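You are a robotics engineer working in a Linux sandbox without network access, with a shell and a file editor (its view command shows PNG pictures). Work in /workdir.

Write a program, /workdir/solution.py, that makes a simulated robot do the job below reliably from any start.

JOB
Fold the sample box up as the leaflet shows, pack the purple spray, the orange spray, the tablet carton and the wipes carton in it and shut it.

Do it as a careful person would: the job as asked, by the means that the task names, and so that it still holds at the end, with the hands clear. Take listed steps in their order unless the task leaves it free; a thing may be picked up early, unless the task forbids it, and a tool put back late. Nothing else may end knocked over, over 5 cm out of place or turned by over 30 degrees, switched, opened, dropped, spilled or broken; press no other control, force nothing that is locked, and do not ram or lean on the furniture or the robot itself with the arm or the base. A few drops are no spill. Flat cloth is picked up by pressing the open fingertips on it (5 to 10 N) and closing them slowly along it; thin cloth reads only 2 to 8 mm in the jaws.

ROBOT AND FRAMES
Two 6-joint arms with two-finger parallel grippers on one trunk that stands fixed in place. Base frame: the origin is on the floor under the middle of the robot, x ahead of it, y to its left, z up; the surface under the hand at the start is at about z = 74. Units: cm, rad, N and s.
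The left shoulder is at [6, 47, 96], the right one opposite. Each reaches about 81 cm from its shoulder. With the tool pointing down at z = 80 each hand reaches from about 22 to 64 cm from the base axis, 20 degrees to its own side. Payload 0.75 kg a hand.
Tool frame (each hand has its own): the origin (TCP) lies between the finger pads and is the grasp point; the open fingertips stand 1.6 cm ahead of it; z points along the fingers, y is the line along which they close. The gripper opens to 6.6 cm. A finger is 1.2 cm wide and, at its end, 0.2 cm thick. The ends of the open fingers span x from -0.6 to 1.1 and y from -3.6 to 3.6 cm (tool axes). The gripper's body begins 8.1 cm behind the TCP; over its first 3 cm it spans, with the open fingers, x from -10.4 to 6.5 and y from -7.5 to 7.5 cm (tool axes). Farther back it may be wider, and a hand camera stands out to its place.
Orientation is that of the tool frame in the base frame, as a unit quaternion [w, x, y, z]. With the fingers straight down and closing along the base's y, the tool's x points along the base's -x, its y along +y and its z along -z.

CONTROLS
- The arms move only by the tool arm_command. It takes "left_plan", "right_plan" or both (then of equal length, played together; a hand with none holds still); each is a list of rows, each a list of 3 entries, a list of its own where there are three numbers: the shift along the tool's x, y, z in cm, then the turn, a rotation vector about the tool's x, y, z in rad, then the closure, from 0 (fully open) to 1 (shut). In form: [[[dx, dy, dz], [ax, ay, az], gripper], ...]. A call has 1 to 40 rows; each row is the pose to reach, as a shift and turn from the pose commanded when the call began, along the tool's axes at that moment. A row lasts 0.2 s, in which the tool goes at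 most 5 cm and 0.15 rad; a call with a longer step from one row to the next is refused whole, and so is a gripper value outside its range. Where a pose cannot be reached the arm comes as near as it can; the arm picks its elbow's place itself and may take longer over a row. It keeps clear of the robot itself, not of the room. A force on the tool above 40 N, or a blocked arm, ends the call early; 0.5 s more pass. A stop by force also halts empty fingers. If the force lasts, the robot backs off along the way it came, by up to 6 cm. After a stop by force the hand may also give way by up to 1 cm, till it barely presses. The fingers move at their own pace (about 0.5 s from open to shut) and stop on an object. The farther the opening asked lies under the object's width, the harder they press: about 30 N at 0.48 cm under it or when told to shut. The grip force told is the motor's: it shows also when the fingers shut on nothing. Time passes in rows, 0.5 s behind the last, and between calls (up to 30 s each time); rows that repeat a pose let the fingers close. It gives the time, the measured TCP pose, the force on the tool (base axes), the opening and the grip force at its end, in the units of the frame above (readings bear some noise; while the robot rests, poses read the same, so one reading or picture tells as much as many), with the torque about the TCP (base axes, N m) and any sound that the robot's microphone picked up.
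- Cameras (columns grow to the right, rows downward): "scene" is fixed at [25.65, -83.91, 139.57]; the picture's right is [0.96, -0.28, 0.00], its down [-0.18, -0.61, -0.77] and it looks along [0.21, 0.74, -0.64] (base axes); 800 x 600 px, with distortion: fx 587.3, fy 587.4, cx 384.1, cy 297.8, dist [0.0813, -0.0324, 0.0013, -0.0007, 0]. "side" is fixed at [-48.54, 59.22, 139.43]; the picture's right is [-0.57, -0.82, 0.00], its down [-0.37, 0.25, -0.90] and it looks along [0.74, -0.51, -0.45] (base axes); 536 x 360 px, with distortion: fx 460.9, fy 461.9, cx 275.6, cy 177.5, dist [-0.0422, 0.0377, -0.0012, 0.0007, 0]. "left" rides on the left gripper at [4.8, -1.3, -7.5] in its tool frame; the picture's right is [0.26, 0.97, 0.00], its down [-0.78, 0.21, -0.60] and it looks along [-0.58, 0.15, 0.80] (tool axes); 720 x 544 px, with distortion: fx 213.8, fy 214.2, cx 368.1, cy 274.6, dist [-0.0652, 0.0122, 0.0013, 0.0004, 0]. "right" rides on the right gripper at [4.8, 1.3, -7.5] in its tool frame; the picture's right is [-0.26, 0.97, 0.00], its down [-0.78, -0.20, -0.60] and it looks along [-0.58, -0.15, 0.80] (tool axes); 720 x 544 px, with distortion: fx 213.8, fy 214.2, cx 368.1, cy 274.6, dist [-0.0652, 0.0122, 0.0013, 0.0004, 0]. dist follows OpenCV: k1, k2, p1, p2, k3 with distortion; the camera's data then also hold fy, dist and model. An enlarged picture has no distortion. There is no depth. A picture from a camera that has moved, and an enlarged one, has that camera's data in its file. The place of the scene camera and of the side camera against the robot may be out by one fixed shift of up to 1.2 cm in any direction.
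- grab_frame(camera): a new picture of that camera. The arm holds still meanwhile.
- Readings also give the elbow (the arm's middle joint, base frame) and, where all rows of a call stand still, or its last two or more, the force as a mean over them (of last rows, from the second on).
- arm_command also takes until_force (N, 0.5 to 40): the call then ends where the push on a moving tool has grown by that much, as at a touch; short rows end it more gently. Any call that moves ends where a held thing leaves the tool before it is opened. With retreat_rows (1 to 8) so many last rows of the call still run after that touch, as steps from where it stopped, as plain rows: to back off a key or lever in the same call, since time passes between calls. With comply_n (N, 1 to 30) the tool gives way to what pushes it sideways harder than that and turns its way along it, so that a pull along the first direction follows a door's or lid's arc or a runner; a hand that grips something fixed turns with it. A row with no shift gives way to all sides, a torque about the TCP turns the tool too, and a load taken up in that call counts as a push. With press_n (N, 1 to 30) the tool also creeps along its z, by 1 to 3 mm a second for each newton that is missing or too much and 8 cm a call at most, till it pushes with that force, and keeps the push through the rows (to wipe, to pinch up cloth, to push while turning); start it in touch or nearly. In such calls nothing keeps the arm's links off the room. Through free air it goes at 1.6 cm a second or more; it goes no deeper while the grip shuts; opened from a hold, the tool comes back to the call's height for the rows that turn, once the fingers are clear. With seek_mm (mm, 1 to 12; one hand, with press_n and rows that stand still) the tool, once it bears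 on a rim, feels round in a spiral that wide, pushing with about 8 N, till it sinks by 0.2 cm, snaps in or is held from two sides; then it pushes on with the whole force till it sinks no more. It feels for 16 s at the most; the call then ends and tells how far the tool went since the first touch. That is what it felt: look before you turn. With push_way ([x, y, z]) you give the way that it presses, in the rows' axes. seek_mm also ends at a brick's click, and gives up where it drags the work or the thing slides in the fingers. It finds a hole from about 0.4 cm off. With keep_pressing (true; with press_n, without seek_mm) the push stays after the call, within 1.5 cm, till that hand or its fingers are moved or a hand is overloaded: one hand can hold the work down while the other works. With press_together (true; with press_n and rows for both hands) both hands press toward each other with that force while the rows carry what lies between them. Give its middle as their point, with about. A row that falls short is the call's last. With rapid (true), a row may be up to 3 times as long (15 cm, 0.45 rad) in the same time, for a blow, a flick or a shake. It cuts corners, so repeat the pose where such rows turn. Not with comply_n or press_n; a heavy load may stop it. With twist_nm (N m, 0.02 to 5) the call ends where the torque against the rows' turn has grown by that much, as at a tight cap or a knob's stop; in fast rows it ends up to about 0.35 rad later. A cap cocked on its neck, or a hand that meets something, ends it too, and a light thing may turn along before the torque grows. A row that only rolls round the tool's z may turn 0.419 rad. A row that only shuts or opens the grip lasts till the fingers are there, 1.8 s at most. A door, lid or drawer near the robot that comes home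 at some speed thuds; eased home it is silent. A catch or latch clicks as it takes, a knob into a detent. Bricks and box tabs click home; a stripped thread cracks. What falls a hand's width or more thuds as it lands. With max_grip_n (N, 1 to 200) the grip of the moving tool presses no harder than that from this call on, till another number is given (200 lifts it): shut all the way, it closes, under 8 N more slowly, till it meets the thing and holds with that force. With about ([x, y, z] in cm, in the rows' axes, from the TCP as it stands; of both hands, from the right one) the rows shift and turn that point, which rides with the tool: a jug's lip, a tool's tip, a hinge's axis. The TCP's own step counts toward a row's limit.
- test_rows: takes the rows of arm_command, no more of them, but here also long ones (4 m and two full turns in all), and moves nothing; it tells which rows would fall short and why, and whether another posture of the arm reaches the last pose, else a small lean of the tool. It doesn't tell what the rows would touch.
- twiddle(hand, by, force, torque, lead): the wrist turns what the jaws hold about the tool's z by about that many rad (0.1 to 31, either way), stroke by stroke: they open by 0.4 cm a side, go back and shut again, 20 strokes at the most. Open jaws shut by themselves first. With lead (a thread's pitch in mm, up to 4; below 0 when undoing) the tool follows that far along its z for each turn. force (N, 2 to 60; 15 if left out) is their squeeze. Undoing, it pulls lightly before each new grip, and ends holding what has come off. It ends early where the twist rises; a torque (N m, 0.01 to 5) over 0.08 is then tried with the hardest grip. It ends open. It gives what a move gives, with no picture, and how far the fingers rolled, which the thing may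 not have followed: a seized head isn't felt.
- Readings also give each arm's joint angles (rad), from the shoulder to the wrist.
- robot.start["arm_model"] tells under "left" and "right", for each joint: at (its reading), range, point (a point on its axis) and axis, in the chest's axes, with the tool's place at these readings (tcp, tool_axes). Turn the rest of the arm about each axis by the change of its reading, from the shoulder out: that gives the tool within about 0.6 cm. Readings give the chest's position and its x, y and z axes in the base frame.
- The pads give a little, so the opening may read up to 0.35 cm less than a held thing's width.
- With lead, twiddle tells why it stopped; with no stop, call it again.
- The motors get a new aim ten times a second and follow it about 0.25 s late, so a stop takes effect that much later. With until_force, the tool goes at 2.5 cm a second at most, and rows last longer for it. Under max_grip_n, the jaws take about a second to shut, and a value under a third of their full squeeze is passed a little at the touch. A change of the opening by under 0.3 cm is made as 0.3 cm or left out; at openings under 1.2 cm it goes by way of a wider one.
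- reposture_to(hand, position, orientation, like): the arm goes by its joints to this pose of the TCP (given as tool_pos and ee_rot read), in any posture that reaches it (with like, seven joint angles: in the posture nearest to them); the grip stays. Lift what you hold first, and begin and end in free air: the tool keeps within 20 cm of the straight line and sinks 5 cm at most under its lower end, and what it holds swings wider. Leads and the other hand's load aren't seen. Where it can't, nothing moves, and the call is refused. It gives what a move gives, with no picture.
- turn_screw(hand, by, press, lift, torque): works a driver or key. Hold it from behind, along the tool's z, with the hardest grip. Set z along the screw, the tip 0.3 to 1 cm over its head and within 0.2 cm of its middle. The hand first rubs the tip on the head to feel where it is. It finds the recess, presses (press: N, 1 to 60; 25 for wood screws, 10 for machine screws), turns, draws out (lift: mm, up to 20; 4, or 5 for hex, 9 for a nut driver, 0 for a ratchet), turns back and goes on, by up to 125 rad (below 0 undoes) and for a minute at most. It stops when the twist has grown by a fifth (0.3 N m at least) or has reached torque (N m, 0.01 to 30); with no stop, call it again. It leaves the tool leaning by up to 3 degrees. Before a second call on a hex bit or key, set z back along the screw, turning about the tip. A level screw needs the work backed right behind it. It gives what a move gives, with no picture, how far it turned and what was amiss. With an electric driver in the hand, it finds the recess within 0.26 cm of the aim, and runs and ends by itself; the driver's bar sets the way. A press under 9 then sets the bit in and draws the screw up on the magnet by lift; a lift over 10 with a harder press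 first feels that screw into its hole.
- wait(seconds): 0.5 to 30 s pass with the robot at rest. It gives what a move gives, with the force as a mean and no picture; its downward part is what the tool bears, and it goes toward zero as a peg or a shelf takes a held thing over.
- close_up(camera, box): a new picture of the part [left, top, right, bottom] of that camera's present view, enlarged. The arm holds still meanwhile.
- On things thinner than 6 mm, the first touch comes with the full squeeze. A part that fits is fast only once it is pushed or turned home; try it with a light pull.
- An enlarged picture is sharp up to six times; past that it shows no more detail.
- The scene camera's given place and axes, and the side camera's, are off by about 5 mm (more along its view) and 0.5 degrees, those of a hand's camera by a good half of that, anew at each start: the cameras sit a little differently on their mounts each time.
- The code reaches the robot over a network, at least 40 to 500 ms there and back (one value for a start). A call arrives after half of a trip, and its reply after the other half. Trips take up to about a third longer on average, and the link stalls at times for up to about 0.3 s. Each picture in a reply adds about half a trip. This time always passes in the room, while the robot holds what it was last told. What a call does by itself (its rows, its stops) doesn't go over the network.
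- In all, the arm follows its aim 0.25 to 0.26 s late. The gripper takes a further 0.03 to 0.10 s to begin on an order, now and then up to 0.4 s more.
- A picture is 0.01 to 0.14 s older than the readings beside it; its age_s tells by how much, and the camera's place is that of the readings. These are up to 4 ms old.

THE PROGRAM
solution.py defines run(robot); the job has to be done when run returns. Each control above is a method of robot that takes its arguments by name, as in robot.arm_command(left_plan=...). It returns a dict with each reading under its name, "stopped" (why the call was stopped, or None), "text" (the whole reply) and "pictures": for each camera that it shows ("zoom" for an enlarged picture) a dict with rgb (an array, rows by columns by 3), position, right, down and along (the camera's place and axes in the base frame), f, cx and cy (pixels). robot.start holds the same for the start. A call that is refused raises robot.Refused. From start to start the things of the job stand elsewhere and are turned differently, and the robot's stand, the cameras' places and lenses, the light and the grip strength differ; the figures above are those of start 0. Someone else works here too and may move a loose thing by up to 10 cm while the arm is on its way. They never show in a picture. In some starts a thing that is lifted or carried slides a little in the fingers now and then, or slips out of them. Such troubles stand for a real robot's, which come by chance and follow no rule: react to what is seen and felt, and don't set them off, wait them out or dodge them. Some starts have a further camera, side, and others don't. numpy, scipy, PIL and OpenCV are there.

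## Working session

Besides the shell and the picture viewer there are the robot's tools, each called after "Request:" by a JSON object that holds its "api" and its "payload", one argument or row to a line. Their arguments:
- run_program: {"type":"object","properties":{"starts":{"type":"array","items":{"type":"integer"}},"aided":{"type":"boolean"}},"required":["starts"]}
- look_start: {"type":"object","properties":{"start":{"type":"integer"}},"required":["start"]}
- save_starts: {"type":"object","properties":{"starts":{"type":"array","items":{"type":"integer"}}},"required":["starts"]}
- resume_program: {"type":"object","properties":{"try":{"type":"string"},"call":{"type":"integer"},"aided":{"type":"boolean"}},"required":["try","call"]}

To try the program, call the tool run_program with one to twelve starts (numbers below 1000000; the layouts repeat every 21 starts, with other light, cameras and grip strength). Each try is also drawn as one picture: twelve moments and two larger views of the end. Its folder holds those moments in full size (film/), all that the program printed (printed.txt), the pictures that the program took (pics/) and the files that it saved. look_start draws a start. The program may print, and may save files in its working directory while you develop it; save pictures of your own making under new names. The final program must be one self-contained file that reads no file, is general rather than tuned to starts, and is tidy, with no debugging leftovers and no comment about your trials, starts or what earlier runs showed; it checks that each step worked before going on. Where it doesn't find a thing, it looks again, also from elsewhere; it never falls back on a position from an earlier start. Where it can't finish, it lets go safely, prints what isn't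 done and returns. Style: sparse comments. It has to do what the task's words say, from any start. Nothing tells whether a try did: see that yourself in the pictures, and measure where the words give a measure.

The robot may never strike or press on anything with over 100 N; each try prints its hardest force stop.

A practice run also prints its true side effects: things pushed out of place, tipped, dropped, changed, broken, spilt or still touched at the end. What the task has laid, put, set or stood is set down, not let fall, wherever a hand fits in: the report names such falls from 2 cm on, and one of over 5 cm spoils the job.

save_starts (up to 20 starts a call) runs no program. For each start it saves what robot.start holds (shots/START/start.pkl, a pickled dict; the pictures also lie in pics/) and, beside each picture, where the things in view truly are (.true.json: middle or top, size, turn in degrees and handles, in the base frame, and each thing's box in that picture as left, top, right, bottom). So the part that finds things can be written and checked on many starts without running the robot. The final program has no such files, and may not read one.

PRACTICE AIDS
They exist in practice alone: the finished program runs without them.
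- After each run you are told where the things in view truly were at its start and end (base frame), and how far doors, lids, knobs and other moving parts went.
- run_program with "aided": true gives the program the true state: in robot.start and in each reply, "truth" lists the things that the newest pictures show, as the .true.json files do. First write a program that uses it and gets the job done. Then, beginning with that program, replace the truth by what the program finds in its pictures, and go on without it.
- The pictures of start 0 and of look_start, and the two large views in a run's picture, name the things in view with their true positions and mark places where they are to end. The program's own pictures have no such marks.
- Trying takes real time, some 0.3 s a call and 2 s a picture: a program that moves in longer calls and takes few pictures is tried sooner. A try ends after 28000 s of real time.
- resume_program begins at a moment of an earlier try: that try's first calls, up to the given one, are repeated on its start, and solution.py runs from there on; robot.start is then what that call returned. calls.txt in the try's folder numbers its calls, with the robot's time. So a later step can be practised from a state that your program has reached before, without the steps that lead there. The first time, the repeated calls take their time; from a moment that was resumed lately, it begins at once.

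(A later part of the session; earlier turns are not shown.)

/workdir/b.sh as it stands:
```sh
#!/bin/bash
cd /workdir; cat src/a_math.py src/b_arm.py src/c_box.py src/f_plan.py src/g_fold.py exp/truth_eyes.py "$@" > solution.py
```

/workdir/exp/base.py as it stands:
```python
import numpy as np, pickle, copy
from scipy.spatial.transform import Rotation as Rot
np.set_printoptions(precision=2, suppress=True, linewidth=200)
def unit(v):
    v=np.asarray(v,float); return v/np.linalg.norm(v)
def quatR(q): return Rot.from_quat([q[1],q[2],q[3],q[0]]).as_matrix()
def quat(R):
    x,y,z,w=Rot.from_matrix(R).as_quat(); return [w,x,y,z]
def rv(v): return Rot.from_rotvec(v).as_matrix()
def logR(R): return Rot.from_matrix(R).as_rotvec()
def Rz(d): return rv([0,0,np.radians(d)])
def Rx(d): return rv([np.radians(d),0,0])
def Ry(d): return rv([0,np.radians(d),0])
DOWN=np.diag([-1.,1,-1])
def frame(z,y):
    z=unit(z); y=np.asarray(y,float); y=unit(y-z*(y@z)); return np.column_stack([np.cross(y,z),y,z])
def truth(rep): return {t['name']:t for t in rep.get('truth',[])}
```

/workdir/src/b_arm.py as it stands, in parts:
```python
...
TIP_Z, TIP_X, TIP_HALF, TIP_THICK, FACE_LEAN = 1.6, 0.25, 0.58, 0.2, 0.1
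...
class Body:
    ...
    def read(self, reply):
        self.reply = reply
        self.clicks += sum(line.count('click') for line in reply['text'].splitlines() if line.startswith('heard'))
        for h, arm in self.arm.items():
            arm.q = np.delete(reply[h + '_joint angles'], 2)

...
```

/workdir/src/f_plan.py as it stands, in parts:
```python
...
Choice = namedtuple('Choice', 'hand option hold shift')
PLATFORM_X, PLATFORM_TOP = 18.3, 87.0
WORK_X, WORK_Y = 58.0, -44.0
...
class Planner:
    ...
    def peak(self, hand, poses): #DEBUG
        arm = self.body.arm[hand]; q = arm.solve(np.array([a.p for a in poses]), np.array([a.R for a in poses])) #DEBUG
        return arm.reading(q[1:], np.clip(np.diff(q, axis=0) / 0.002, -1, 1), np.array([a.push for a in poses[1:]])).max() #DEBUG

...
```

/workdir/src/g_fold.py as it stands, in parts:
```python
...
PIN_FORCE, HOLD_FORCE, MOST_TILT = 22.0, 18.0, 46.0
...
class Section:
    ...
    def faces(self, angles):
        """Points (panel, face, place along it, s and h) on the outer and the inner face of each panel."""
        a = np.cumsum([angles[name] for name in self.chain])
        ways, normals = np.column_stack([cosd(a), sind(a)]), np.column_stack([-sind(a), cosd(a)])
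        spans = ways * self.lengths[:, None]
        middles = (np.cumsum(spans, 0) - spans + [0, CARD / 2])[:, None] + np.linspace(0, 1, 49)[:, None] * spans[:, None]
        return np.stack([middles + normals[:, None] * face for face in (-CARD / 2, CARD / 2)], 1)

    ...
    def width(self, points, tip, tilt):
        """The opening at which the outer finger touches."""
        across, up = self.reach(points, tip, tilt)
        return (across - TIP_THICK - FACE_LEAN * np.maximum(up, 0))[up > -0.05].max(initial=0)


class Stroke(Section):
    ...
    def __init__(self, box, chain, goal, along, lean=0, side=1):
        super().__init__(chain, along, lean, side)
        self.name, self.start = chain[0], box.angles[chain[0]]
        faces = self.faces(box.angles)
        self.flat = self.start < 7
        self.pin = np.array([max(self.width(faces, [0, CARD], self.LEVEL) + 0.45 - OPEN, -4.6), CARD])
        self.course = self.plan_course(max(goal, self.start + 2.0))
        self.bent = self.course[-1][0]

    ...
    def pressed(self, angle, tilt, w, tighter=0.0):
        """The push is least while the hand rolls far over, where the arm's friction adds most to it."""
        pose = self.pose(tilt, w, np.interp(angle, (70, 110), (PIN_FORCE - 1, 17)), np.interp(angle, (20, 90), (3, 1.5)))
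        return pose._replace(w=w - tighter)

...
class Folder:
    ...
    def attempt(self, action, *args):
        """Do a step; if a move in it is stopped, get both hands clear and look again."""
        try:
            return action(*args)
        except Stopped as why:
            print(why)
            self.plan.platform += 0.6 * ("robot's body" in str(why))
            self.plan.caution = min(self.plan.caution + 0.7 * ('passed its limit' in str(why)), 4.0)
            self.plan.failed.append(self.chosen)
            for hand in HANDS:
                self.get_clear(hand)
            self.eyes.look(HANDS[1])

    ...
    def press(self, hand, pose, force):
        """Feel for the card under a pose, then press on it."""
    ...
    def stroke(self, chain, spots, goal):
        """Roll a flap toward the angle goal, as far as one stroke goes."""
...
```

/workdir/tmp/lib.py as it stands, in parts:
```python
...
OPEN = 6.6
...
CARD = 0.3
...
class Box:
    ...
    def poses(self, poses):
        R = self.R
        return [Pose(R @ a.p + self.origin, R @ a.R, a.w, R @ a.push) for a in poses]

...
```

```bash
cd /workdir; sed -n 300,560p src/g_fold.py; cat exp/truth_eyes.py exp/m1.py exp/m2.py
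```

```text
        self.press(other(choice.hand), choice.hold.poses[0], force)

    def let_up(self, hand):
        pose = self.body.arm[hand].want
        self.body.arm[hand].trail = []
        self.body.move({hand: [shifted(pose, UP * 0.6), lifted(pose, TABLE + self.plan.clear_height())]})
        self.body.arm[hand].trail = []

    def drag(self, shift):
        by = shift @ self.plan.box.R
        options = []
        for spin, lean in itertools.product(range(0, 360, 45), LEANS):
            pose = standing(UP * CARD, about(UP, spin) @ about(EY, lean) @ DOWN, 5.0)
            if self.plan.clears_box(Option(0, [pose], [{}])):
                pose = pose._replace(push=-UP * 9)
                options.append(Option((lean / 30) ** 2, [pose, pose._replace(p=pose.p + by)], [{}]))
        hand, option, *_ = self.plan.choose(options, may_shift=False)
        start, end = option.poses
        self.plan.park(other(hand))
        self.plan.come_over(hand, start)
        self.eyes.look(hand)
        self.press(hand, start, 9)
        self.plan.go(hand, [end], step=1.0)
        self.let_up(hand)
        self.plan.box = Box(*(self.plan.box.origin + shift)[:2], self.plan.box.yaw, self.plan.box.angles)
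        self.eyes.look(hand)

    def stroke(self, chain, spots, goal):
        """Roll a flap toward the angle goal, as far as one stroke goes."""
        def options():
            strokes = [Stroke(self.plan.box, chain, goal, along) for along in spots]
            return [stroke.option(0.1 * rank + (lean / 30) ** 2, lean, side)
                    for rank, stroke in enumerate(strokes) for lean in LEANS for side in (1, -1)]

        hand, option, *_ = self.prepare(options)
        stroke, go = Stroke(self.plan.box, chain, goal, *option.args), self.plan.go
        self.press(hand, stroke.pose(stroke.LEVEL, OPEN), PIN_FORCE)
        log = f' peak {self.plan.peak(hand, self.plan.box.poses([stroke.pressed(*k) for k in stroke.course])):.0f} P {self.body.reply[hand + "_force"][2]:.0f}'
        if stroke.flat:
            biting = [(0, stroke.LEVEL + more, stroke.course[0][2]) for more in (0, 0, 0, 0.5, 1.0, 1.6, 2.4)]
            go(hand, [stroke.pressed(*key)._replace(w=4.6) for key in biting + stroke.course[2:]], max_grip_n=8.5)
        else:
            early = [stroke.pressed(*key, 0.6) for key in stroke.course if key[0] - key[1] < 70]
            late = [stroke.pressed(*key, 0.2) for key in stroke.course[len(early):]]
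            for poses, grip in ((early[:1] * 3 + early, 5.5), (late, 28)):
                if poses:
                    go(hand, poses, max_grip_n=grip)
                    log += f' {self.eyes.angle(chain):.0f}/{self.body.opening(hand)}'
        log += f' {self.eyes.angle(chain):.0f}/{self.body.opening(hand)}({stroke.course[-1][2]:.2f})/{self.body.squeeze(hand):.0f}N'
        log += f' slid {self.plan.box.local(true_box(self.body.reply, self.plan.box).origin) @ stroke.out:.1f}'
        self.body.arm[hand].want = self.body.arm[hand].want._replace(w=self.body.opening(hand))
        go(hand, stroke.way_out(self.body.opening(hand)), max_grip_n=200)
        self.let_up(hand)
        self.plan.box = self.plan.box.folded({chain[0]: max(rest_of(stroke.bent), stroke.start)})
        self.eyes.look(hand)
        self.eyes.note(f'{hand} lean {stroke.lean} plan {stroke.bent:.0f}{log}', chain)
        return stroke.bent

    def crease(self, chain, low, high, bend, most=178):
        """Bend again and again till the creases rest between low and high degrees in all."""
        wanted, self.plan.failed = (low + high) / 2, []
        goal = wanted / SET + YIELD * len(chain)
        for tries in range(9, -1, -1):
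            if sum(self.plan.box.angles[name] for name in chain) >= low:
                return
            if not tries:
                break
            if (self.attempt(bend, min(goal, most)) or 0) > min(goal, most) - 3:
                goal = min(goal, most) + (wanted - sum(self.plan.box.angles[name] for name in chain)) / SET
                most += 4
        raise Trouble(f'the {chain[0]} does not stay up')

    def raise_flap(self, chain, spots, low, high, most=178):
        self.crease(chain, low, high, lambda goal: self.stroke(chain, spots, goal), most)

    def sweep_ear(self, ear, goal):
        """One hand holds the floor down; the other's shut fingers take the ear round."""
        def sweep(R, count):
            box = self.plan.box
            angles = np.linspace(box.angles[ear], goal, count)
            return [ear_pose(box, ear, angles[0], R, 0.9)] + [ear_pose(box, ear, a, R) for a in angles[1:]], angles

        def options():
            found = []
            for lean, R in attitudes((0, 18, 32)):
                poses, angles = sweep(R, 4)
                found.append(Option((lean / 30) ** 2, poses, [{ear: a} for a in angles], [ear, PANELS[ear].parent], None, R))
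            return found

        end = PANELS[ear].out[1]
        spots = [(0, -end * 4), (-np.sign(PANELS[ear].hinge[0]) * 4, -end * 3), (0, -end * 7), (0, 0)]
        choice = self.prepare(options, HANDS, lambda: self.holds(spots))
        self.hold_down(choice)
        poses, angles = sweep(choice.option.args, 16)
        self.come_down(choice.hand, poses[0])
        self.plan.go(choice.hand, poses, step=1.0)
        bent = self.eyes.angle([ear]), self.eyes.angle([PANELS[ear].parent])
        self.plan.go(choice.hand, [a for a, angle in zip(poses, angles) if angle > rest_of(goal) - 25][::-1], step=1.5)
        self.let_up(choice.hand)
        self.let_up(other(choice.hand))
        self.plan.box = self.plan.box.folded({ear: rest_of(goal)})
        self.eyes.look(choice.hand)
        self.eyes.note(f'{choice.hand} ear plan {goal:.0f} bent {bent}', [ear, PANELS[ear].parent])
        return goal

    def fold_ear(self, ear, low=85, high=108):
        self.crease([ear], low, high, lambda goal: self.sweep_ear(ear, goal))

    def wall_grips(self, marks='+-', tilt=-8):
        """Ways to take a side wall between the fingers."""
        found = []
        for mark, along, lean, side in itertools.product(marks, (0, -3, 3), LEANS, (1, -1)):
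            cut = Section(['side' + mark], along, lean, side)
            R = about(cut.axis, tilt) @ about(cut.out, lean) @ frame(-UP, cut.out * side)
            pose = standing(cut.foot - cut.out * 2 * sind(tilt) + UP * 2.0, R)._replace(w=5.0)
            found.append(Option((lean / 30) ** 2, [pose, shifted(pose, UP * 3)], [{}], cut.chain, team=mark))
        return found

    def straighten(self, mark):
        """Pinch a side wall upright."""
        hand, option, *_ = self.prepare(lambda: self.wall_grips(mark, 3))
        grip = option.poses[0]
        self.come_down(hand, grip)
        self.plan.go(hand, [grip, grip._replace(w=0.0), grip._replace(w=0.0), grip], max_grip_n=200)
        self.let_up(hand)
        self.eyes.look(hand)
        self.eyes.note(f'{hand} straighten', ['side+', 'side-'])

    def prise_front(self):
        """One hand lifts the box by a side wall, so that the other gets a finger under the front flap."""
        def options():
            return [Prise(along * sign, lean, side).option((lean / 30) ** 2 + (8 - along) / 3, mark)
                    for mark, sign in (('+', 1), ('-', -1)) for along in (8.0, 2.5) for lean in LEANS[:7] for side in (1, -1)]

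        choice = self.prepare(options, HANDS, lambda: self.wall_grips('+-', 0))
        hand, holder, poses, go = choice.hand, other(choice.hand), choice.option.args.poses, self.plan.go
        self.come_down(hand, poses[0])
        go(hand, poses[:1])
        grip = choice.hold.poses[0]
        self.come_down(holder, grip)
        shut = grip._replace(w=0.0)
        go(holder, [grip, shut, shut, shifted(shut, UP * 2.8)], step=1.0, max_grip_n=200)
        self.eyes.note(f'  lifted {holder} {choice.hold.team} op {self.body.opening(holder)} N {self.body.squeeze(holder)}', ['side+', 'side-'])
        self.eyes.zoom((0, 12, 1))
        go(hand, poses[1:2], step=0.7)
        go(holder, [shut, shut._replace(push=-UP * 14)], step=1.0)
        self.eyes.note('  down', FRONT_CHAIN + ['side+', 'side-'])
        go(hand, poses[2:], step=1.0)
        self.eyes.note('  up', FRONT_CHAIN + ['side+', 'side-'])
        go(hand, poses[-2:4:-1] + [shifted(poses[5], EY * 2.5)], step=1.5)
        self.let_up(hand)
        go(holder, [shut, grip, grip])
        self.let_up(holder)
        self.plan.box = self.plan.box.folded({'front': rest_of(58)})
        self.eyes.look(hand)
        self.eyes.note(f'{hand} prise', FRONT_CHAIN + ['side+', 'side-'])

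    def roll_front(self):
        def options():
            return [Roll(self.plan.box, 0, lean, side).option((lean / 30) ** 2) for lean in LEANS for side in (1, -1)]

        choice = self.prepare(options, HANDS, lambda: self.holds([(0, -3), (0, -5.5), (4, -3), (-4, -3)]))
        hand, chosen = choice.hand, choice.option.args
        push = Roll(self.plan.box, chosen.along, chosen.lean, chosen.side)
        self.hold_down(choice, PIN_FORCE)
        self.come_down(hand, push.poses[0])
        for a in range(2, len(push.poses), 5):
            self.plan.go(hand, push.poses[a:a + 5], step=1.0, max_grip_n=30)
            st = push.states[a:a + 5][-1]
            self.eyes.note(f'  {st["front"]:.0f},{st["rim"]:.0f} op {self.body.opening(hand)} N {self.body.squeeze(hand)} F {np.round(self.body.reply[hand + "_force"])} {self.body.reply.get("sound", "")}', FRONT_CHAIN + ['side+', 'side-', 'fore ear+', 'fore ear-'])
        pinch, clicks = push.poses[-1]._replace(w=0.3), self.body.clicks
        self.plan.go(hand, [pinch] * 3)
        self.plan.go(hand, [pinch] * 3, max_grip_n=10)
        for force, depth in ((13, 0), (18, 0.3), (22, 0.7), (22, 1.2)):
            self.plan.go(hand, [shifted(pinch, -UP * depth)._replace(push=-UP * force)] * 2)
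            self.eyes.note(f'  seat op {self.body.opening(hand)} N {self.body.squeeze(hand)} clicks {self.body.clicks}', FRONT_CHAIN)
            if self.body.clicks >= clicks + 2:
                break
        self.plan.go(hand, [shifted(pinch, -UP * depth)._replace(w=2.4)] * 2, max_grip_n=200)
        self.let_up(hand)
        self.let_up(other(hand))
        self.plan.box = self.plan.box.folded(LOCKED)
        self.eyes.look(hand)
        self.eyes.note(f'{hand} front lean {chosen.lean}', FRONT_CHAIN)

    def lift_lid(self):
        def options():
            return [Lift(self.plan.box, mark, side, top, top - less).option((90 - top) / 10 + (top - less) / 30)
                    for mark, side, top, less in itertools.product('+-', (1, -1), (88, 78, 68), (62, 54, 46))]

        def holds():
            return [hold._replace(team=top) for top in (88, 78, 68)
                    for hold in self.holds([(0, -2), (-5, -1), (5, -1), (-5.5, 2), (5.5, 2)], [{}, {'back': top, 'lid': 5}, {}])]

        choice = self.prepare(options, HANDS, holds)
        hand, go = choice.hand, self.plan.go
        lift = Lift(self.plan.box, *choice.option.args)
        self.hold_down(choice)
        grip = shifted(lift.poses[0], 0)
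        self.come_down(hand, grip._replace(w=2.5))
        go(hand, [grip._replace(w=2.5)] + [grip] * 5, max_grip_n=12)
        for a in (0, 7, 14):
            go(hand, lift.poses[a:a + 7], step=1.5)
            self.eyes.zoom((0, -10, 5), 100, 'side')
            self.eyes.note(f'  lifted {lift.args} op {self.body.opening(hand)} {lift.states[a:a + 7][-1]["back"]:.0f}', LID_NAMES)
        loose = shifted(lift.poses[10], 0)._replace(w=2.5)
        go(hand, lift.poses[:9:-1], step=1.5)
        go(hand, [loose, loose, shifted(loose, -loose.R[:, 2] * 4)], step=1.5, max_grip_n=200)
        self.plan.box = self.plan.box.folded({'back': rest_of(lift.args[2])})
        self.let_up(hand)
        self.let_up(other(hand))
        self.eyes.look(hand)
        self.eyes.zoom((0, -10, 5), 100, 'side')
        self.eyes.note('lift', LID_NAMES)

    def push_lid(self):
        def options():
            return [Push(self.plan.box, lean, side, tilt).option((lean / 30) ** 2 + (tilt + 55) / 20)
                    for lean in LEANS[:7] for side in (1, -1) for tilt in (-55, -45)]

        def holds():
            return [Option((lean / 40) ** 2, [standing(np.array([0, 7.8, 5.2]), R)] * 3, [{}, lid_state(Push.HELD), {}],
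                           FRONT_CHAIN + ['fore ear+', 'fore ear-'])
                    for lean, R in attitudes((36, 44, 54)) if R[1, 2] < -0.5]

        choice = self.prepare(options, HANDS, holds)
        hand, holder, go, chosen = choice.hand, other(choice.hand), self.plan.go, choice.option.args
        self.eyes.zoom((0, -10, 5), 100, 'side')
        self.eyes.note(f'before {chosen.lean} {chosen.tilt} {choice.hold.poses[0].R.round(1).tolist()}', LID_NAMES)
        push = Push(self.plan.box, chosen.lean, chosen.side, chosen.tilt)
        self.hold_down(choice)
        self.come_down(hand, push.first)
        go(hand, [push.pose(total, 3) for total in push.totals], step=1.5)

        def see(text):
            self.eyes.zoom((0, 0, 4), 60, 'side')
            self.eyes.note(f'  {text} F {np.round(self.body.reply[hand + "_force"])} off {np.round(self.body.pose(hand).p - self.body.arm[hand].want.p, 2)} clicks {self.body.clicks}', LID_NAMES[:5])
        see('held')
        R = choice.hold.poses[0].R
        go(holder, [shifted(choice.hold.poses[0], UP * 0.5), tuck_pose(R, 10.2, 7.3)], step=1.0)
        go(hand, [push.pose(Push.AJAR, 4)], step=0.5)
        see('ajar')
        go(holder, [tuck_pose(R, 6.7, 7.2)._replace(push=-EY * 3)], step=0.5)
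        see('pushed')
        self.body.move({holder: self.plan.box.poses([tuck_pose(R, 6.8, 5.8)._replace(push=-EY * 3)]),
                        hand: self.plan.box.poses([push.pose(Push.TUCKED, 6)])}, step=0.5)
        see('tucked')
        go(holder, [tuck_pose(R, 8.5, 6.5), tuck_pose(R, 13, 10)], step=1.0)
        see('off')
        for total, force in ((174, 6), (180, 8), (180, 12)):
            go(hand, [push.pose(total, force)] * 2, step=0.7)
            see(f'{total} {force}')
        self.plan.box = self.plan.box.folded(lid_state(180))
        go(hand, [push.pose(180), shifted(push.pose(180), UP * 7)], step=1.0)
        see('lid')
        self.body.read(self.body.robot.wait(seconds=20))
        see('later')
TRUE = {'front': 'front wall', 'rim': 'wall top', 'inner': 'inner wall', 'back': 'back wall', 'lid': 'lid', 'flap': 'lid flap'}
for m, sd in (('+', 'left'), ('-', 'right')):
    TRUE.update({'side' + m: sd + ' side', 'fore ear' + m: sd + ' front ear', 'rear ear' + m: sd + ' back ear', 'wing' + m: sd + ' lid wing'})
CAL9 = {'left': [-0.05, 0.49, 0.16, 0.06, -1.98, 0.02, -0.47, 0.07, 0.56, -0.36, 0.15, 0], 'right': [0.91, -0.19, -0.02, -2.82, -1.13, -1.08, -0.27, 0.09, 0.14, 0.11, 0.48, 0.04]}
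np.set_printoptions(precision=2, suppress=True, linewidth=200)
def true_box(reply, old=None):
    T = {t['name']: t for t in reply.get('truth', [])}
    ang = dict(old.angles) if old else dict.fromkeys(CREASES, 0.)
    for k, n in TRUE.items():
        if 'sample box ' + n in T: ang[k] = T['sample box ' + n]['now']
    if 'sample box' not in T: return Box(old.x, old.y, old.yaw, ang)
    b = T['sample box']
    return Box(*b['centre'][:2], wrap(b['yaw'] - 180), ang)
def brief(box, names=None):
    return f'({box.x:.1f},{box.y:.1f},{box.yaw:.0f}) ' + ' '.join(f'{k}={v:.0f}' for k, v in box.angles.items() if (k in names if names else abs(v) > 1))
class TruthEyes:
    def __init__(self, plan):
        self.plan, self.body, self.robot = plan, plan.body, plan.body.robot
        for h in HANDS: self.body.arm[h].calibrate(np.array(CAL9[h]) * ([np.pi / 180] * 6 + [1] * 3 + [np.pi / 180] * 3))
        plan.home = Box(38.3, -8.9, -4); plan.table_edge = 22.0
        plan.box = Box(*globals().get('BOX', (38.3, -8.9, -4))).folded(globals().get('ANGLES', {}))
        if type(self.robot).__name__ != 'Mock': plan.box = true_box(self.robot.start, plan.box)
    def look(self, hand):
        self.plan.box = true_box(self.robot.grab_frame(camera=hand), self.plan.box)
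    def zoom(self, p=(0, 0, 2), half=70, cam='scene'):
        c = self.robot.start['pictures'].get(cam) or self.robot.grab_frame(camera=cam)['pictures'][cam]; v = self.plan.box.world(p) - c['position']
        u, w = c['cx'] + c['f'] * (v @ c['right']) / (v @ c['along']), c['cy'] + c['f'] * (v @ c['down']) / (v @ c['along'])
        self.plan.box = true_box(self.robot.close_up(camera=cam, box=[int(u - half), int(w - half * .75), int(u + half), int(w + half * .75)]), self.plan.box)
    def note(self, text, names=None):
        print(text, '|', brief(true_box(self.body.reply, self.plan.box), names))
    def angle(self, names):
        b = true_box(self.body.reply, self.plan.box); return round(sum(b.angles[n] for n in names))
def begin(robot):
    if 'left_joint angles' not in robot.start: robot.start = {**robot.wait(seconds=.5), **robot.start}
    body = Body(robot); plan = Planner(body); eyes = TruthEyes(plan)
    return body, plan, eyes, Folder(plan, eyes)
def run(robot):
    body,plan,eyes,f=begin(robot)
    for m in '+-':
        f.raise_flap(['side' + m], (0, 3, -3, 5.5, -5.5), 87, 101, 165)
    for ear in ('fore ear+', 'fore ear-', 'rear ear+', 'rear ear-'):
        f.fold_ear(ear)
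    for m in '+-':
        if plan.box.angles['side' + m] < 86: f.straighten(m)
    f.prise_front()
    for m in '+-':
        if plan.box.angles['side' + m] < 86: f.straighten(m)
    f.roll_front()
    for m in '+-':
        f.raise_flap(['wing' + m], (0, 2, -2), 78, 92, 166)
    f.raise_flap(['flap'], (0, 3, -3), 60, 78, 166)
    f.lift_lid()
    f.push_lid()
def run(robot):
    body,plan,eyes,f=begin(robot)
    for m in '+-':
        f.raise_flap(['side' + m], (0, 3, -3, 5.5, -5.5), 87, 101, 165)
    for m in '+-':
        f.raise_flap(['wing' + m], (0, 2, -2), 78, 92, 166)
    f.raise_flap(['flap'], (0, 3, -3), 60, 78, 166)
```

Request:
{"api": "run_program", "payload": {
  "starts": [9],
  "aided": true
}}

```text
start 9: the program ran to its end; ended at 807 s after 677 calls; force stops 3, the hardest at 40 N; side effects: none; picture: runs/074_start9/film.png
truly, at the start (base frame, cm): sample box middle [38.3, -8.9, 74.1], turned 176.0 degrees; purple spray middle [27.6, 26.2, 76.1], turned -92.0 degrees; sample box inside top [38.3, -9.1, 74.3], turned 176.0 degrees; orange spray middle [27.4, 19.8, 76.1], turned -92.0 degrees; tablet carton middle [50.3, 14.1, 75.1], turned 4.0 degrees; wipes carton middle [51.7, 25.2, 75.0], turned 37.0 degrees; bottle rest middle [27.4, 23.0, 74.6], turned -92.0 degrees; sample box right side middle [26.3, -8.1, 74.1], turned to 0.0 degrees (shut 90.0, open 0.0); sample box right front ear middle [27.0, 2.6, 74.1], turned to -0.0 degrees (shut 90.0, open 0.0); sample box inner wall middle [39.4, 7.0, 74.1], turned to 0.0 degrees (shut 90.0, open 0.0); sample box right back ear middle [25.6, -18.6, 74.1], turned to 0.0 degrees (shut 90.0, open 0.0); sample box front wall middle [39.0, 1.6, 74.1], turned to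 -0.0 degrees (shut 90.0, open 0.0); sample box wall top middle [39.2, 4.4, 74.1], turned to -0.0 degrees (shut 90.0, open 0.0); sample box back wall middle [37.6, -19.5, 74.1], turned to -0.0 degrees (shut 90.0, open 0.0); sample box left side middle [50.3, -9.7, 74.1], turned to 0.0 degrees (shut 90.0, open 0.0); sample box right lid wing middle [25.9, -29.1, 74.1], turned to 0.0 degrees (shut 90.0, open 0.0)
truly, at the end (base frame, cm): sample box middle [44.8, -3.6, 74.2], turned 174.0 degrees; purple spray middle [27.6, 26.2, 76.1], turned -92.0 degrees; sample box inside top [44.8, -3.8, 74.3], turned 174.0 degrees; orange spray middle [27.4, 19.8, 76.1], turned -92.0 degrees; tablet carton middle [51.0, 16.6, 75.1], turned -6.0 degrees; wipes carton middle [51.7, 25.2, 75.0], turned 37.0 degrees; sample box lid flap middle [41.7, -32.6, 75.9], turned to 63.4 degrees (shut 90.0, open 0.0); sample box right lid wing middle [33.1, -23.4, 76.0], turned to 79.0 degrees (shut 90.0, open 0.0); sample box lid middle [42.6, -24.1, 74.1], turned to 0.0 degrees (shut 90.0, open 0.0); sample box left lid wing middle [51.7, -25.4, 76.0], turned to 91.1 degrees (shut 90.0, open 0.0); sample box back wall middle [43.7, -14.1, 74.1], turned to -0.0 degrees (shut 90.0, open 0.0); sample box right back ear middle [33.0, -12.7, 76.5], turned to -19.5 degrees (shut 90.0, open 0.0); sample box left back ear middle [55.0, -14.8, 76.4], turned to -34.3 degrees (shut 90.0, open 0.0); bottle rest middle [27.4, 23.0, 74.6], turned -92.0 degrees; sample box right side middle [35.0, -2.5, 76.6], turned to 86.1 degrees (shut 90.0, open 0.0); sample box left side middle [54.5, -4.6, 76.6], turned to 86.3 degrees (shut 90.0, open 0.0)
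truly, parts that move: sample box right side turns from 90 (shut) to 0 (open) degrees: 0 at the start, 0 to 160.7 on the way, 86.1 at the end; sample box right front ear turns from 90 (shut) to 0 (open) degrees: -0 at the start, -77.7 to 0.1 on the way, -30.7 at the end; sample box inner wall turns from 90 (shut) to 0 (open) degrees: 0 at the start, 0 to 0.1 on the way, 0 at the end; sample box right back ear turns from 90 (shut) to 0 (open) degrees: 0 at the start, -77.6 to 0.1 on the way, -19.5 at the end; sample box front wall turns from 90 (shut) to 0 (open) degrees: -0 at the start, -0 to 0.3 on the way, 0 at the end; sample box wall top turns from 90 (shut) to 0 (open) degrees: -0 at the start, -0 to 0.1 on the way, 0 at the end; sample box back wall turns from 90 (shut) to 0 (open) degrees: -0 at the start, -0.2 to 0.1 on the way, -0 at the end; sample box left side turns from 90 (shut) to 0 (open) degrees: 0 at the start, 0 to 159.7 on the way, 86.3 at the end
id -0.5 | (30.5,-10.4,-4) side+=78
right lean 0 plan 165 peak 25 P 21 145/1.26 145/1.26(1.18)/9N slid -0.6 | (29.5,-10.3,-4) side+=82
right lean 0 plan 165 peak 25 P 23 160/1.15 160/1.15(1.19)/11N slid -0.8 | (28.4,-10.0,-4) side+=87
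right lean 0 plan 43 peak 34 P 22 12/4.59(5.75)/0N slid -0.4 | (40.1,-9.0,-7) side-=12
right lean -12 plan 67 peak 34 P 29 58/4.96 58/4.96(5.28)/5N slid -0.2 | (40.7,-8.9,-7) side-=26
right lean -12 plan 86 peak 33 P 24 80/4.14 80/4.14(4.67)/5N slid -0.2 | (42.6,-9.0,-8) side-=40
right lean -12 plan 153 peak 33 P 23 98/3.37 130/0.96 130/0.96(1.25)/0N slid -1.0 | (40.9,-10.4,-5) side-=70
stopped in row 3 (right hand): the force on the tool passed its limit at 40 N, of 26 rows
right lean -12 plan 165 peak 33 P 24 153/1.52 153/1.52(1.19)/20N slid -0.5 | (38.7,-10.0,-2) side-=81
right lean -12 plan 165 peak 33 P 22 161/1.07 161/1.07(1.19)/15N slid -0.4 | (39.6,-9.9,-1) side-=87
right lean -12 plan 52 peak 26 P 19 1/4.74(5.50)/0N slid -0.5 | (38.9,-10.0,-1) wing+=1
right lean -12 plan 53 peak 26 P 22 4/4.62(5.48)/0N slid -0.5 | (38.3,-10.1,-2) wing+=4
right lean -12 plan 58 peak 25 P 21 48/4.81(5.35)/5N slid -0.7 | (37.4,-10.1,-3) wing+=21
right lean -12 plan 96 peak 28 P 19 11/3.55 11/3.55(4.03)/0N slid -2.3 | (35.0,-10.7,0) wing+=11
right lean -12 plan 81 peak 30 P 22 29/3.89 29/3.89(4.64)/0N slid -1.4 | (33.5,-10.2,-3) wing+=29
right lean -12 plan 152 peak 28 P 20 14/3.07 14/1.0 14/1.0(1.36)/0N slid -2.5 | (30.9,-10.7,-1) wing+=14
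right lean -12 plan 84 peak 31 P 20 64/4.03 64/4.03(4.55)/3N slid -0.9 | (29.9,-10.3,-3) wing+=33
right lean -12 plan 158 peak 29 P 20 85/3.37 146/0.81 146/0.81(1.13)/6N slid -0.7 | (29.3,-10.0,-5) wing+=78
right lean 0 plan 170 peak 27 P 22 172/0.52 172/0.52(0.00)/34N slid -0.4 | (37.1,-7.5,-7) wing+=91
right lean 12 plan 52 peak 33 P 20 17/4.62(5.50)/0N slid -0.4 | (41.7,-7.1,-8) wing-=17
stopped in row 23 (right hand): the held thing left the tool, of 23 rows
stopped in row 3 (right hand): the force on the tool passed its limit at 40 N, of 20 rows
stopped in row 3 (right hand): the force on the tool passed its limit at 40 N, of 20 rows
right lean 12 plan 152 peak 33 P 23 90/3.66 146/1.29 146/1.29(1.51)/0N slid -0.2 | (44.0,-6.9,-6) wing-=79
right lean 0 plan 51 peak 33 P 22 43/4.96(5.52)/5N slid -0.2 | (44.1,-6.5,-6) flap=18
stopped in row 24 (right hand): the held thing left the tool, of 24 rows
right lean 0 plan 126 peak 33 P 25 99/3.33 124/2.26 124/2.26(2.55)/0N slid 0.0 | (44.8,-3.6,-6) flap=63
```

```bash
cd /workdir; python3 - <<'E'
import re
s=open('src/g_fold.py').read()
s=s.replace("""        self.flat = self.start < 7
""","""        self.flat, self.extra = self.start < 7, 0.0
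""")
s=s.replace("""        pose = self.pose(tilt, w, np.interp(angle, (70, 110), (PIN_FORCE - 1, 17)), np.interp(angle, (20, 90), (3, 1.5)))
""","""        force = np.interp(angle, (70, 110), (PIN_FORCE - 1, 17)) + self.extra
        pose = self.pose(tilt, w, force, np.interp(angle, (20, 90), (3, 1.5)))
""")
s=s.replace("""        self.press(hand, stroke.pose(stroke.LEVEL, OPEN), PIN_FORCE)
        log = f' peak {self.plan.peak(hand, self.plan.box.poses([stroke.pressed(*k) for k in stroke.course])):.0f} P""","""        peak = self.plan.peak(hand, self.plan.box.poses([stroke.pressed(*key) for key in stroke.course]))
        stroke.extra = np.clip(33 - self.plan.caution - peak, -3, 7)
        self.press(hand, stroke.pose(stroke.LEVEL, OPEN), PIN_FORCE + stroke.extra)
        log = f' peak {peak:.0f} P""")
open('src/g_fold.py','w').write(s)
s=open('exp/m1.py').read()
s=s.replace("78, 92, 166","68, 80, 166").replace("60, 78, 166","55, 68, 166")
open('exp/m1.py','w').write(s)
E
sed -i 's/ #DEBUG$//' src/f_plan.py; ./b.sh exp/m1.py; python3 mock.py 9 | tail -3
```

```text
  lid F [0 0 0] off [0.23 0.57 2.66] clicks 0 | (39.8,-0.9,-4) back=90 lid=90 flap=61 wing+=72 wing-=72
  later F [0 0 0] off [0.23 0.57 2.66] clicks 0 | (39.8,-0.9,-4) back=90 lid=90 flap=61 wing+=72 wing-=72
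mock ok 921.1999999999999 318
```

Request:
{"api": "run_program", "payload": {
  "starts": [9],
  "aided": true
}}

```text
start 9: the program crashed; ended at 243 s after 211 calls; force stops 1, the hardest at 40 N; side effects: none; picture: runs/075_start9/film.png
truly, at the start (base frame, cm): sample box middle [38.3, -8.9, 74.1], turned 176.0 degrees; purple spray middle [27.6, 26.2, 76.1], turned -92.0 degrees; sample box inside top [38.3, -9.1, 74.3], turned 176.0 degrees; orange spray middle [27.4, 19.8, 76.1], turned -92.0 degrees; tablet carton middle [50.3, 14.1, 75.1], turned 4.0 degrees; wipes carton middle [51.7, 25.2, 75.0], turned 37.0 degrees; bottle rest middle [27.4, 23.0, 74.6], turned -92.0 degrees; sample box right side middle [26.3, -8.1, 74.1], turned to 0.0 degrees (shut 90.0, open 0.0); sample box right front ear middle [27.0, 2.6, 74.1], turned to -0.0 degrees (shut 90.0, open 0.0); sample box inner wall middle [39.4, 7.0, 74.1], turned to 0.0 degrees (shut 90.0, open 0.0); sample box right back ear middle [25.6, -18.6, 74.1], turned to 0.0 degrees (shut 90.0, open 0.0); sample box front wall middle [39.0, 1.6, 74.1], turned to -0.0 degrees (shut 90.0, open 0.0); sample box wall top middle [39.2, 4.4, 74.1], turned to -0.0 degrees (shut 90.0, open 0.0); sample box back wall middle [37.6, -19.5, 74.1], turned to -0.0 degrees (shut 90.0, open 0.0); sample box left side middle [50.3, -9.7, 74.1], turned to 0.0 degrees (shut 90.0, open 0.0); sample box right lid wing middle [25.9, -29.1, 74.1], turned to 0.0 degrees (shut 90.0, open 0.0)
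truly, at the end (base frame, cm): sample box middle [27.8, -8.6, 74.2], turned 179.0 degrees; purple spray middle [27.6, 26.2, 76.1], turned -92.0 degrees; sample box inside top [27.8, -8.7, 74.3], turned 179.0 degrees; orange spray middle [27.4, 19.8, 76.1], turned -92.0 degrees; tablet carton middle [50.3, 14.1, 75.1], turned 4.0 degrees; wipes carton middle [51.7, 25.2, 75.0], turned 37.0 degrees; sample box left side middle [38.0, -8.8, 76.5], turned to 78.0 degrees (shut 90.0, open 0.0); sample box left front ear middle [38.2, 1.9, 76.5], turned to 0.2 degrees (shut 90.0, open 0.0); sample box left back ear middle [37.7, -19.3, 76.5], turned to -0.5 degrees (shut 90.0, open 0.0); sample box front wall middle [28.1, 2.0, 74.2], turned to 0.0 degrees (shut 90.0, open 0.0); sample box back wall middle [27.6, -19.1, 74.2], turned to 0.0 degrees (shut 90.0, open 0.0); sample box wall top middle [28.1, 4.8, 74.2], turned to -0.0 degrees (shut 90.0, open 0.0); sample box inner wall middle [28.2, 7.4, 74.2], turned to 0.0 degrees (shut 90.0, open 0.0); sample box right side middle [15.7, -8.3, 74.1], turned to -0.0 degrees (shut 90.0, open 0.0); sample box left lid wing middle [38.4, -29.7, 74.2], turned to 0.7 degrees (shut 90.0, open 0.0); sample box lid middle [27.3, -29.2, 74.2], turned to -0.0 degrees (shut 90.0, open 0.0)
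truly, parts that move: sample box right side turns from 90 (shut) to 0 (open) degrees: 0 at the start, 0 to 0 on the way, -0 at the end; sample box right front ear turns from 90 (shut) to 0 (open) degrees: -0 at the start, -0.1 to -0 on the way, -0.1 at the end; sample box inner wall turns from 90 (shut) to 0 (open) degrees: 0 at the start, 0 to 0 on the way, 0 at the end; sample box right back ear turns from 90 (shut) to 0 (open) degrees: 0 at the start, 0 to 0 on the way, -0 at the end; sample box front wall turns from 90 (shut) to 0 (open) degrees: -0 at the start, -0 to 0.3 on the way, 0 at the end; sample box wall top turns from 90 (shut) to 0 (open) degrees: -0 at the start, -0 to -0 on the way, -0 at the end; sample box back wall turns from 90 (shut) to 0 (open) degrees: -0 at the start, -0 to 1.8 on the way, 0 at the end; sample box left side turns from 90 (shut) to 0 (open) degrees: 0 at the start, 0 to 137.6 on the way, 78 at the end
right lean 0 plan 43 peak 29 P 25 38/5.44(5.75)/6N slid -0.2 | (35.7,-10.4,-3) side+=14
right lean 0 plan 70 peak 28 P 24 66/5.0 66/5.0(5.21)/4N slid -0.2 | (35.4,-10.4,-4) side+=30
right lean 0 plan 94 peak 27 P 27 95/3.7 95/3.7(4.31)/0N slid -0.3 | (33.1,-10.4,-4) side+=48
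right lean 0 plan 157 peak 28 P 24 18/4.18 19/0.89 19/0.89(1.32)/0N slid -2.2 | (30.4,-10.9,-2) side+=19
stopped in row 20 (right hand): the held thing left the tool, of 20 rows
right lean -12 plan 90 peak 27 P 26 87/3.74 87/3.74(4.49)/0N slid -0.6 | (27.4,-10.8,-3) side+=46
stopped in row 17 (right hand): the force on the tool passed its limit at 40 N, of 19 rows
a move would fall short: right hand would fall short: row 19, 20, 21, 22, 23, 24, 25 (row 19: the arm would meet the robot's body; short by 0.3 cm and 0.0 rad; another posture of the arm reaches the last pose)
a move would fall short: right hand would fall short: row 24 (row 24: the arm would meet the robot's body; short by 0.3 cm and 0.0 rad; another posture of the arm reaches the last pose)
Traceback (most recent call last):
  File "solution.py", line 1221, in run
    f.raise_flap(['side' + m], (0, 3, -3, 5.5, -5.5), 87, 101, 165)
    ~~~~~~~~~~~~^^^^^^^^^^^^^^^^^^^^^^^^^^^^^^^^^^^^^^^^^^^^^^^^^^^
  File "solution.py", line 998, in raise_flap
    self.crease(chain, low, high, lambda goal: self.stroke(chain, spots, goal), most)
    ~~~~~~~~~~~^^^^^^^^^^^^^^^^^^^^^^^^^^^^^^^^^^^^^^^^^^^^^^^^^^^^^^^^^^^^^^^^^^^^^^
  File "solution.py", line 995, in crease
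    raise Trouble(f'the {chain[0]} does not stay up')
<run_path>.Trouble: the side+ does not stay up
```

```bash
cd /workdir; cut -c1-170 runs/075_start9/printed.txt | head -40
```

```text
right lean 0 plan 43 peak 29 P 25 38/5.44(5.75)/6N slid -0.2 | (35.7,-10.4,-3) side+=14
right lean 0 plan 70 peak 28 P 24 66/5.0 66/5.0(5.21)/4N slid -0.2 | (35.4,-10.4,-4) side+=30
right lean 0 plan 94 peak 27 P 27 95/3.7 95/3.7(4.31)/0N slid -0.3 | (33.1,-10.4,-4) side+=48
right lean 0 plan 157 peak 28 P 24 18/4.18 19/0.89 19/0.89(1.32)/0N slid -2.2 | (30.4,-10.9,-2) side+=19
stopped in row 20 (right hand): the held thing left the tool, of 20 rows
right lean -12 plan 90 peak 27 P 26 87/3.74 87/3.74(4.49)/0N slid -0.6 | (27.4,-10.8,-3) side+=46
stopped in row 17 (right hand): the force on the tool passed its limit at 40 N, of 19 rows
a move would fall short: right hand would fall short: row 19, 20, 21, 22, 23, 24, 25 (row 19: the arm would meet the robot's body; short by 0.3 cm and 0.0 rad; another po
a move would fall short: right hand would fall short: row 24 (row 24: the arm would meet the robot's body; short by 0.3 cm and 0.0 rad; another posture of the arm reaches
Traceback (most recent call last):
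  File "solution.py", line 1221, in run
    f.raise_flap(['side' + m], (0, 3, -3, 5.5, -5.5), 87, 101, 165)
    ~~~~~~~~~~~~^^^^^^^^^^^^^^^^^^^^^^^^^^^^^^^^^^^^^^^^^^^^^^^^^^^
  File "solution.py", line 998, in raise_flap
    self.crease(chain, low, high, lambda goal: self.stroke(chain, spots, goal), most)
    ~~~~~~~~~~~^^^^^^^^^^^^^^^^^^^^^^^^^^^^^^^^^^^^^^^^^^^^^^^^^^^^^^^^^^^^^^^^^^^^^^
  File "solution.py", line 995, in crease
    raise Trouble(f'the {chain[0]} does not stay up')
<run_path>.Trouble: the side+ does not stay up
```

```bash
cd /workdir; python3 - <<'E'
s=open('src/g_fold.py').read()
old="""        self.pin = np.array([max(self.width(faces, [0, CARD], self.LEVEL) + 0.45 - OPEN, -4.6), CARD])
"""
new="""        self.pin = np.array([max(faces[..., 0].max() + (0.5 if self.flat else 0.8) - OPEN - TIP_THICK, -4.6), CARD])
"""
assert old in s
s=s.replace(old,new)
s=s.replace("self.plan.platform += 0.6 *","self.plan.platform += 1.5 *")
open('src/g_fold.py','w').write(s)
s=open('src/f_plan.py').read()
s=s.replace("PLATFORM_X, PLATFORM_TOP = 18.3, 87.0","PLATFORM_X, PLATFORM_TOP = 18.5, 88.5")
open('src/f_plan.py','w').write(s)
E
./b.sh exp/m1.py; python3 mock.py 9 | tail -1
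```

```text
mock ok 986.9999999999999 349
```

Request:
{"api": "run_program", "payload": {
  "starts": [9],
  "aided": true
}}

```text
start 9: the program crashed; ended at 400 s after 357 calls; force stops 6, the hardest at 40 N; side effects: none; picture: runs/076_start9/film.png
truly, at the start (base frame, cm): sample box middle [38.3, -8.9, 74.1], turned 176.0 degrees; purple spray middle [27.6, 26.2, 76.1], turned -92.0 degrees; sample box inside top [38.3, -9.1, 74.3], turned 176.0 degrees; orange spray middle [27.4, 19.8, 76.1], turned -92.0 degrees; tablet carton middle [50.3, 14.1, 75.1], turned 4.0 degrees; wipes carton middle [51.7, 25.2, 75.0], turned 37.0 degrees; bottle rest middle [27.4, 23.0, 74.6], turned -92.0 degrees; sample box right side middle [26.3, -8.1, 74.1], turned to 0.0 degrees (shut 90.0, open 0.0); sample box right front ear middle [27.0, 2.6, 74.1], turned to -0.0 degrees (shut 90.0, open 0.0); sample box inner wall middle [39.4, 7.0, 74.1], turned to 0.0 degrees (shut 90.0, open 0.0); sample box right back ear middle [25.6, -18.6, 74.1], turned to 0.0 degrees (shut 90.0, open 0.0); sample box front wall middle [39.0, 1.6, 74.1], turned to -0.0 degrees (shut 90.0, open 0.0); sample box wall top middle [39.2, 4.4, 74.1], turned to -0.0 degrees (shut 90.0, open 0.0); sample box back wall middle [37.6, -19.5, 74.1], turned to -0.0 degrees (shut 90.0, open 0.0); sample box left side middle [50.3, -9.7, 74.1], turned to 0.0 degrees (shut 90.0, open 0.0); sample box right lid wing middle [25.9, -29.1, 74.1], turned to 0.0 degrees (shut 90.0, open 0.0)
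truly, at the end (base frame, cm): sample box middle [40.3, -10.7, 74.2], turned 174.0 degrees; purple spray middle [27.6, 26.2, 76.1], turned -92.0 degrees; sample box inside top [40.3, -10.8, 74.3], turned 174.0 degrees; orange spray middle [27.4, 19.8, 76.1], turned -92.0 degrees; tablet carton middle [50.3, 14.1, 75.1], turned 4.0 degrees; wipes carton middle [51.7, 25.2, 75.0], turned 37.0 degrees; sample box right side middle [28.5, -9.4, 75.2], turned to 26.4 degrees (shut 90.0, open 0.0); sample box right back ear middle [27.5, -19.9, 75.2], turned to 0.3 degrees (shut 90.0, open 0.0); sample box back wall middle [39.2, -21.2, 74.2], turned to -0.0 degrees (shut 90.0, open 0.0); sample box right front ear middle [29.7, 1.3, 75.2], turned to 0.0 degrees (shut 90.0, open 0.0); sample box right lid wing middle [27.1, -30.3, 74.2], turned to 0.0 degrees (shut 90.0, open 0.0); sample box front wall middle [41.4, -0.1, 74.2], turned to 0.1 degrees (shut 90.0, open 0.0); sample box lid middle [38.1, -31.2, 74.1], turned to 0.0 degrees (shut 90.0, open 0.0); sample box left side middle [49.9, -11.7, 76.6], turned to 90.2 degrees (shut 90.0, open 0.0); sample box wall top middle [41.7, 2.6, 74.2], turned to -0.0 degrees (shut 90.0, open 0.0); sample box left back ear middle [50.5, -21.7, 76.6], turned to -39.3 degrees (shut 90.0, open 0.0)
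truly, parts that move: sample box right side turns from 90 (shut) to 0 (open) degrees: 0 at the start, 0 to 54.2 on the way, 26.4 at the end; sample box right front ear turns from 90 (shut) to 0 (open) degrees: -0 at the start, -0 to 0.1 on the way, 0 at the end; sample box inner wall turns from 90 (shut) to 0 (open) degrees: 0 at the start, 0 to 0 on the way, -0 at the end; sample box right back ear turns from 90 (shut) to 0 (open) degrees: 0 at the start, 0 to 0.3 on the way, 0.3 at the end; sample box front wall turns from 90 (shut) to 0 (open) degrees: -0 at the start, -0 to 0.6 on the way, 0.1 at the end; sample box wall top turns from 90 (shut) to 0 (open) degrees: -0 at the start, -0 to -0 on the way, -0 at the end; sample box back wall turns from 90 (shut) to 0 (open) degrees: -0 at the start, -0 to 0.1 on the way, -0 at the end; sample box left side turns from 90 (shut) to 0 (open) degrees: 0 at the start, 0 to 161.2 on the way, 90.2 at the end
right lean 0 plan 43 peak 29 P 24 38/5.25(5.72)/7N slid -0.3 | (35.7,-10.4,-3) side+=14
right lean 0 plan 66 peak 29 P 27 62/4.66 62/4.66(4.96)/5N slid -0.2 | (35.3,-10.4,-3) side+=28
right lean 0 plan 83 peak 28 P 26 83/3.77 83/3.77(4.39)/0N slid -0.3 | (34.3,-10.5,-4) side+=41
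right lean 0 plan 125 peak 28 P 27 113/2.37 126/1.66 126/1.66(2.06)/0N slid -0.1 | (33.8,-10.4,-4) side+=68
right lean 0 plan 161 peak 28 P 26 150/1.55 150/1.55(1.24)/25N slid -0.4 | (33.1,-10.4,-4) side+=79
right lean 0 plan 165 peak 26 P 26 161/1.22 161/1.22(1.19)/14N slid -0.3 | (32.4,-10.4,-4) side+=87
right lean 0 plan 165 peak 24 P 28 160/1.22 160/1.22(1.18)/11N slid -0.4 | (31.7,-10.4,-4) side+=91
right lean -12 plan 43 peak 34 P 23 36/5.0(5.72)/5N slid -0.1 | (38.9,-9.8,-6) side-=13
stopped in row 3 (right hand): the force on the tool passed its limit at 40 N, of 19 rows
stopped in row 3 (right hand): the force on the tool passed its limit at 40 N, of 19 rows
stopped in row 4 (right hand): the force on the tool passed its limit at 40 N, of 19 rows
right lean 0 plan 64 peak 35 P 18 48/4.48 48/4.48(5.02)/3N slid -0.5 | (40.8,-9.3,-6) side-=20
right lean 0 plan 71 peak 34 P 18 54/4.29 54/4.29(4.79)/10N slid -0.9 | (40.8,-10.9,-6) side-=26
stopped in row 3 (right hand): the force on the tool passed its limit at 40 N, of 19 rows
stopped in row 3 (right hand): the force on the tool passed its limit at 40 N, of 19 rows
stopped in row 3 (right hand): the force on the tool passed its limit at 40 N, of 19 rows
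Traceback (most recent call last):
  File "solution.py", line 1221, in run
    f.raise_flap(['side' + m], (0, 3, -3, 5.5, -5.5), 87, 101, 165)
    ~~~~~~~~~~~~^^^^^^^^^^^^^^^^^^^^^^^^^^^^^^^^^^^^^^^^^^^^^^^^^^^
  File "solution.py", line 998, in raise_flap
    self.crease(chain, low, high, lambda goal: self.stroke(chain, spots, goal), most)
    ~~~~~~~~~~~^^^^^^^^^^^^^^^^^^^^^^^^^^^^^^^^^^^^^^^^^^^^^^^^^^^^^^^^^^^^^^^^^^^^^^
  File "solution.py", line 995, in crease
    raise Trouble(f'the {chain[0]} does not stay up')
<run_path>.Trouble: the side- does not stay up
```

```bash
cd /workdir; cut -c1-150 runs/076_start9/printed.txt | head -32
```

```text
right lean 0 plan 43 peak 29 P 24 38/5.25(5.72)/7N slid -0.3 | (35.7,-10.4,-3) side+=14
right lean 0 plan 66 peak 29 P 27 62/4.66 62/4.66(4.96)/5N slid -0.2 | (35.3,-10.4,-3) side+=28
right lean 0 plan 83 peak 28 P 26 83/3.77 83/3.77(4.39)/0N slid -0.3 | (34.3,-10.5,-4) side+=41
right lean 0 plan 125 peak 28 P 27 113/2.37 126/1.66 126/1.66(2.06)/0N slid -0.1 | (33.8,-10.4,-4) side+=68
right lean 0 plan 161 peak 28 P 26 150/1.55 150/1.55(1.24)/25N slid -0.4 | (33.1,-10.4,-4) side+=79
right lean 0 plan 165 peak 26 P 26 161/1.22 161/1.22(1.19)/14N slid -0.3 | (32.4,-10.4,-4) side+=87
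right lean 0 plan 165 peak 24 P 28 160/1.22 160/1.22(1.18)/11N slid -0.4 | (31.7,-10.4,-4) side+=91
right lean -12 plan 43 peak 34 P 23 36/5.0(5.72)/5N slid -0.1 | (38.9,-9.8,-6) side-=13
stopped in row 3 (right hand): the force on the tool passed its limit at 40 N, of 19 rows
stopped in row 3 (right hand): the force on the tool passed its limit at 40 N, of 19 rows
stopped in row 4 (right hand): the force on the tool passed its limit at 40 N, of 19 rows
right lean 0 plan 64 peak 35 P 18 48/4.48 48/4.48(5.02)/3N slid -0.5 | (40.8,-9.3,-6) side-=20
right lean 0 plan 71 peak 34 P 18 54/4.29 54/4.29(4.79)/10N slid -0.9 | (40.8,-10.9,-6) side-=26
stopped in row 3 (right hand): the force on the tool passed its limit at 40 N, of 19 rows
stopped in row 3 (right hand): the force on the tool passed its limit at 40 N, of 19 rows
stopped in row 3 (right hand): the force on the tool passed its limit at 40 N, of 19 rows
Traceback (most recent call last):
  File "solution.py", line 1221, in run
    f.raise_flap(['side' + m], (0, 3, -3, 5.5, -5.5), 87, 101, 165)
    ~~~~~~~~~~~~^^^^^^^^^^^^^^^^^^^^^^^^^^^^^^^^^^^^^^^^^^^^^^^^^^^
  File "solution.py", line 998, in raise_flap
    self.crease(chain, low, high, lambda goal: self.stroke(chain, spots, goal), most)
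    ~~~~~~~~~~~^^^^^^^^^^^^^^^^^^^^^^^^^^^^^^^^^^^^^^^^^^^^^^^^^^^^^^^^^^^^^^^^^^^^^^
  File "solution.py", line 995, in crease
    raise Trouble(f'the {chain[0]} does not stay up')
<run_path>.Trouble: the side- does not stay up
```

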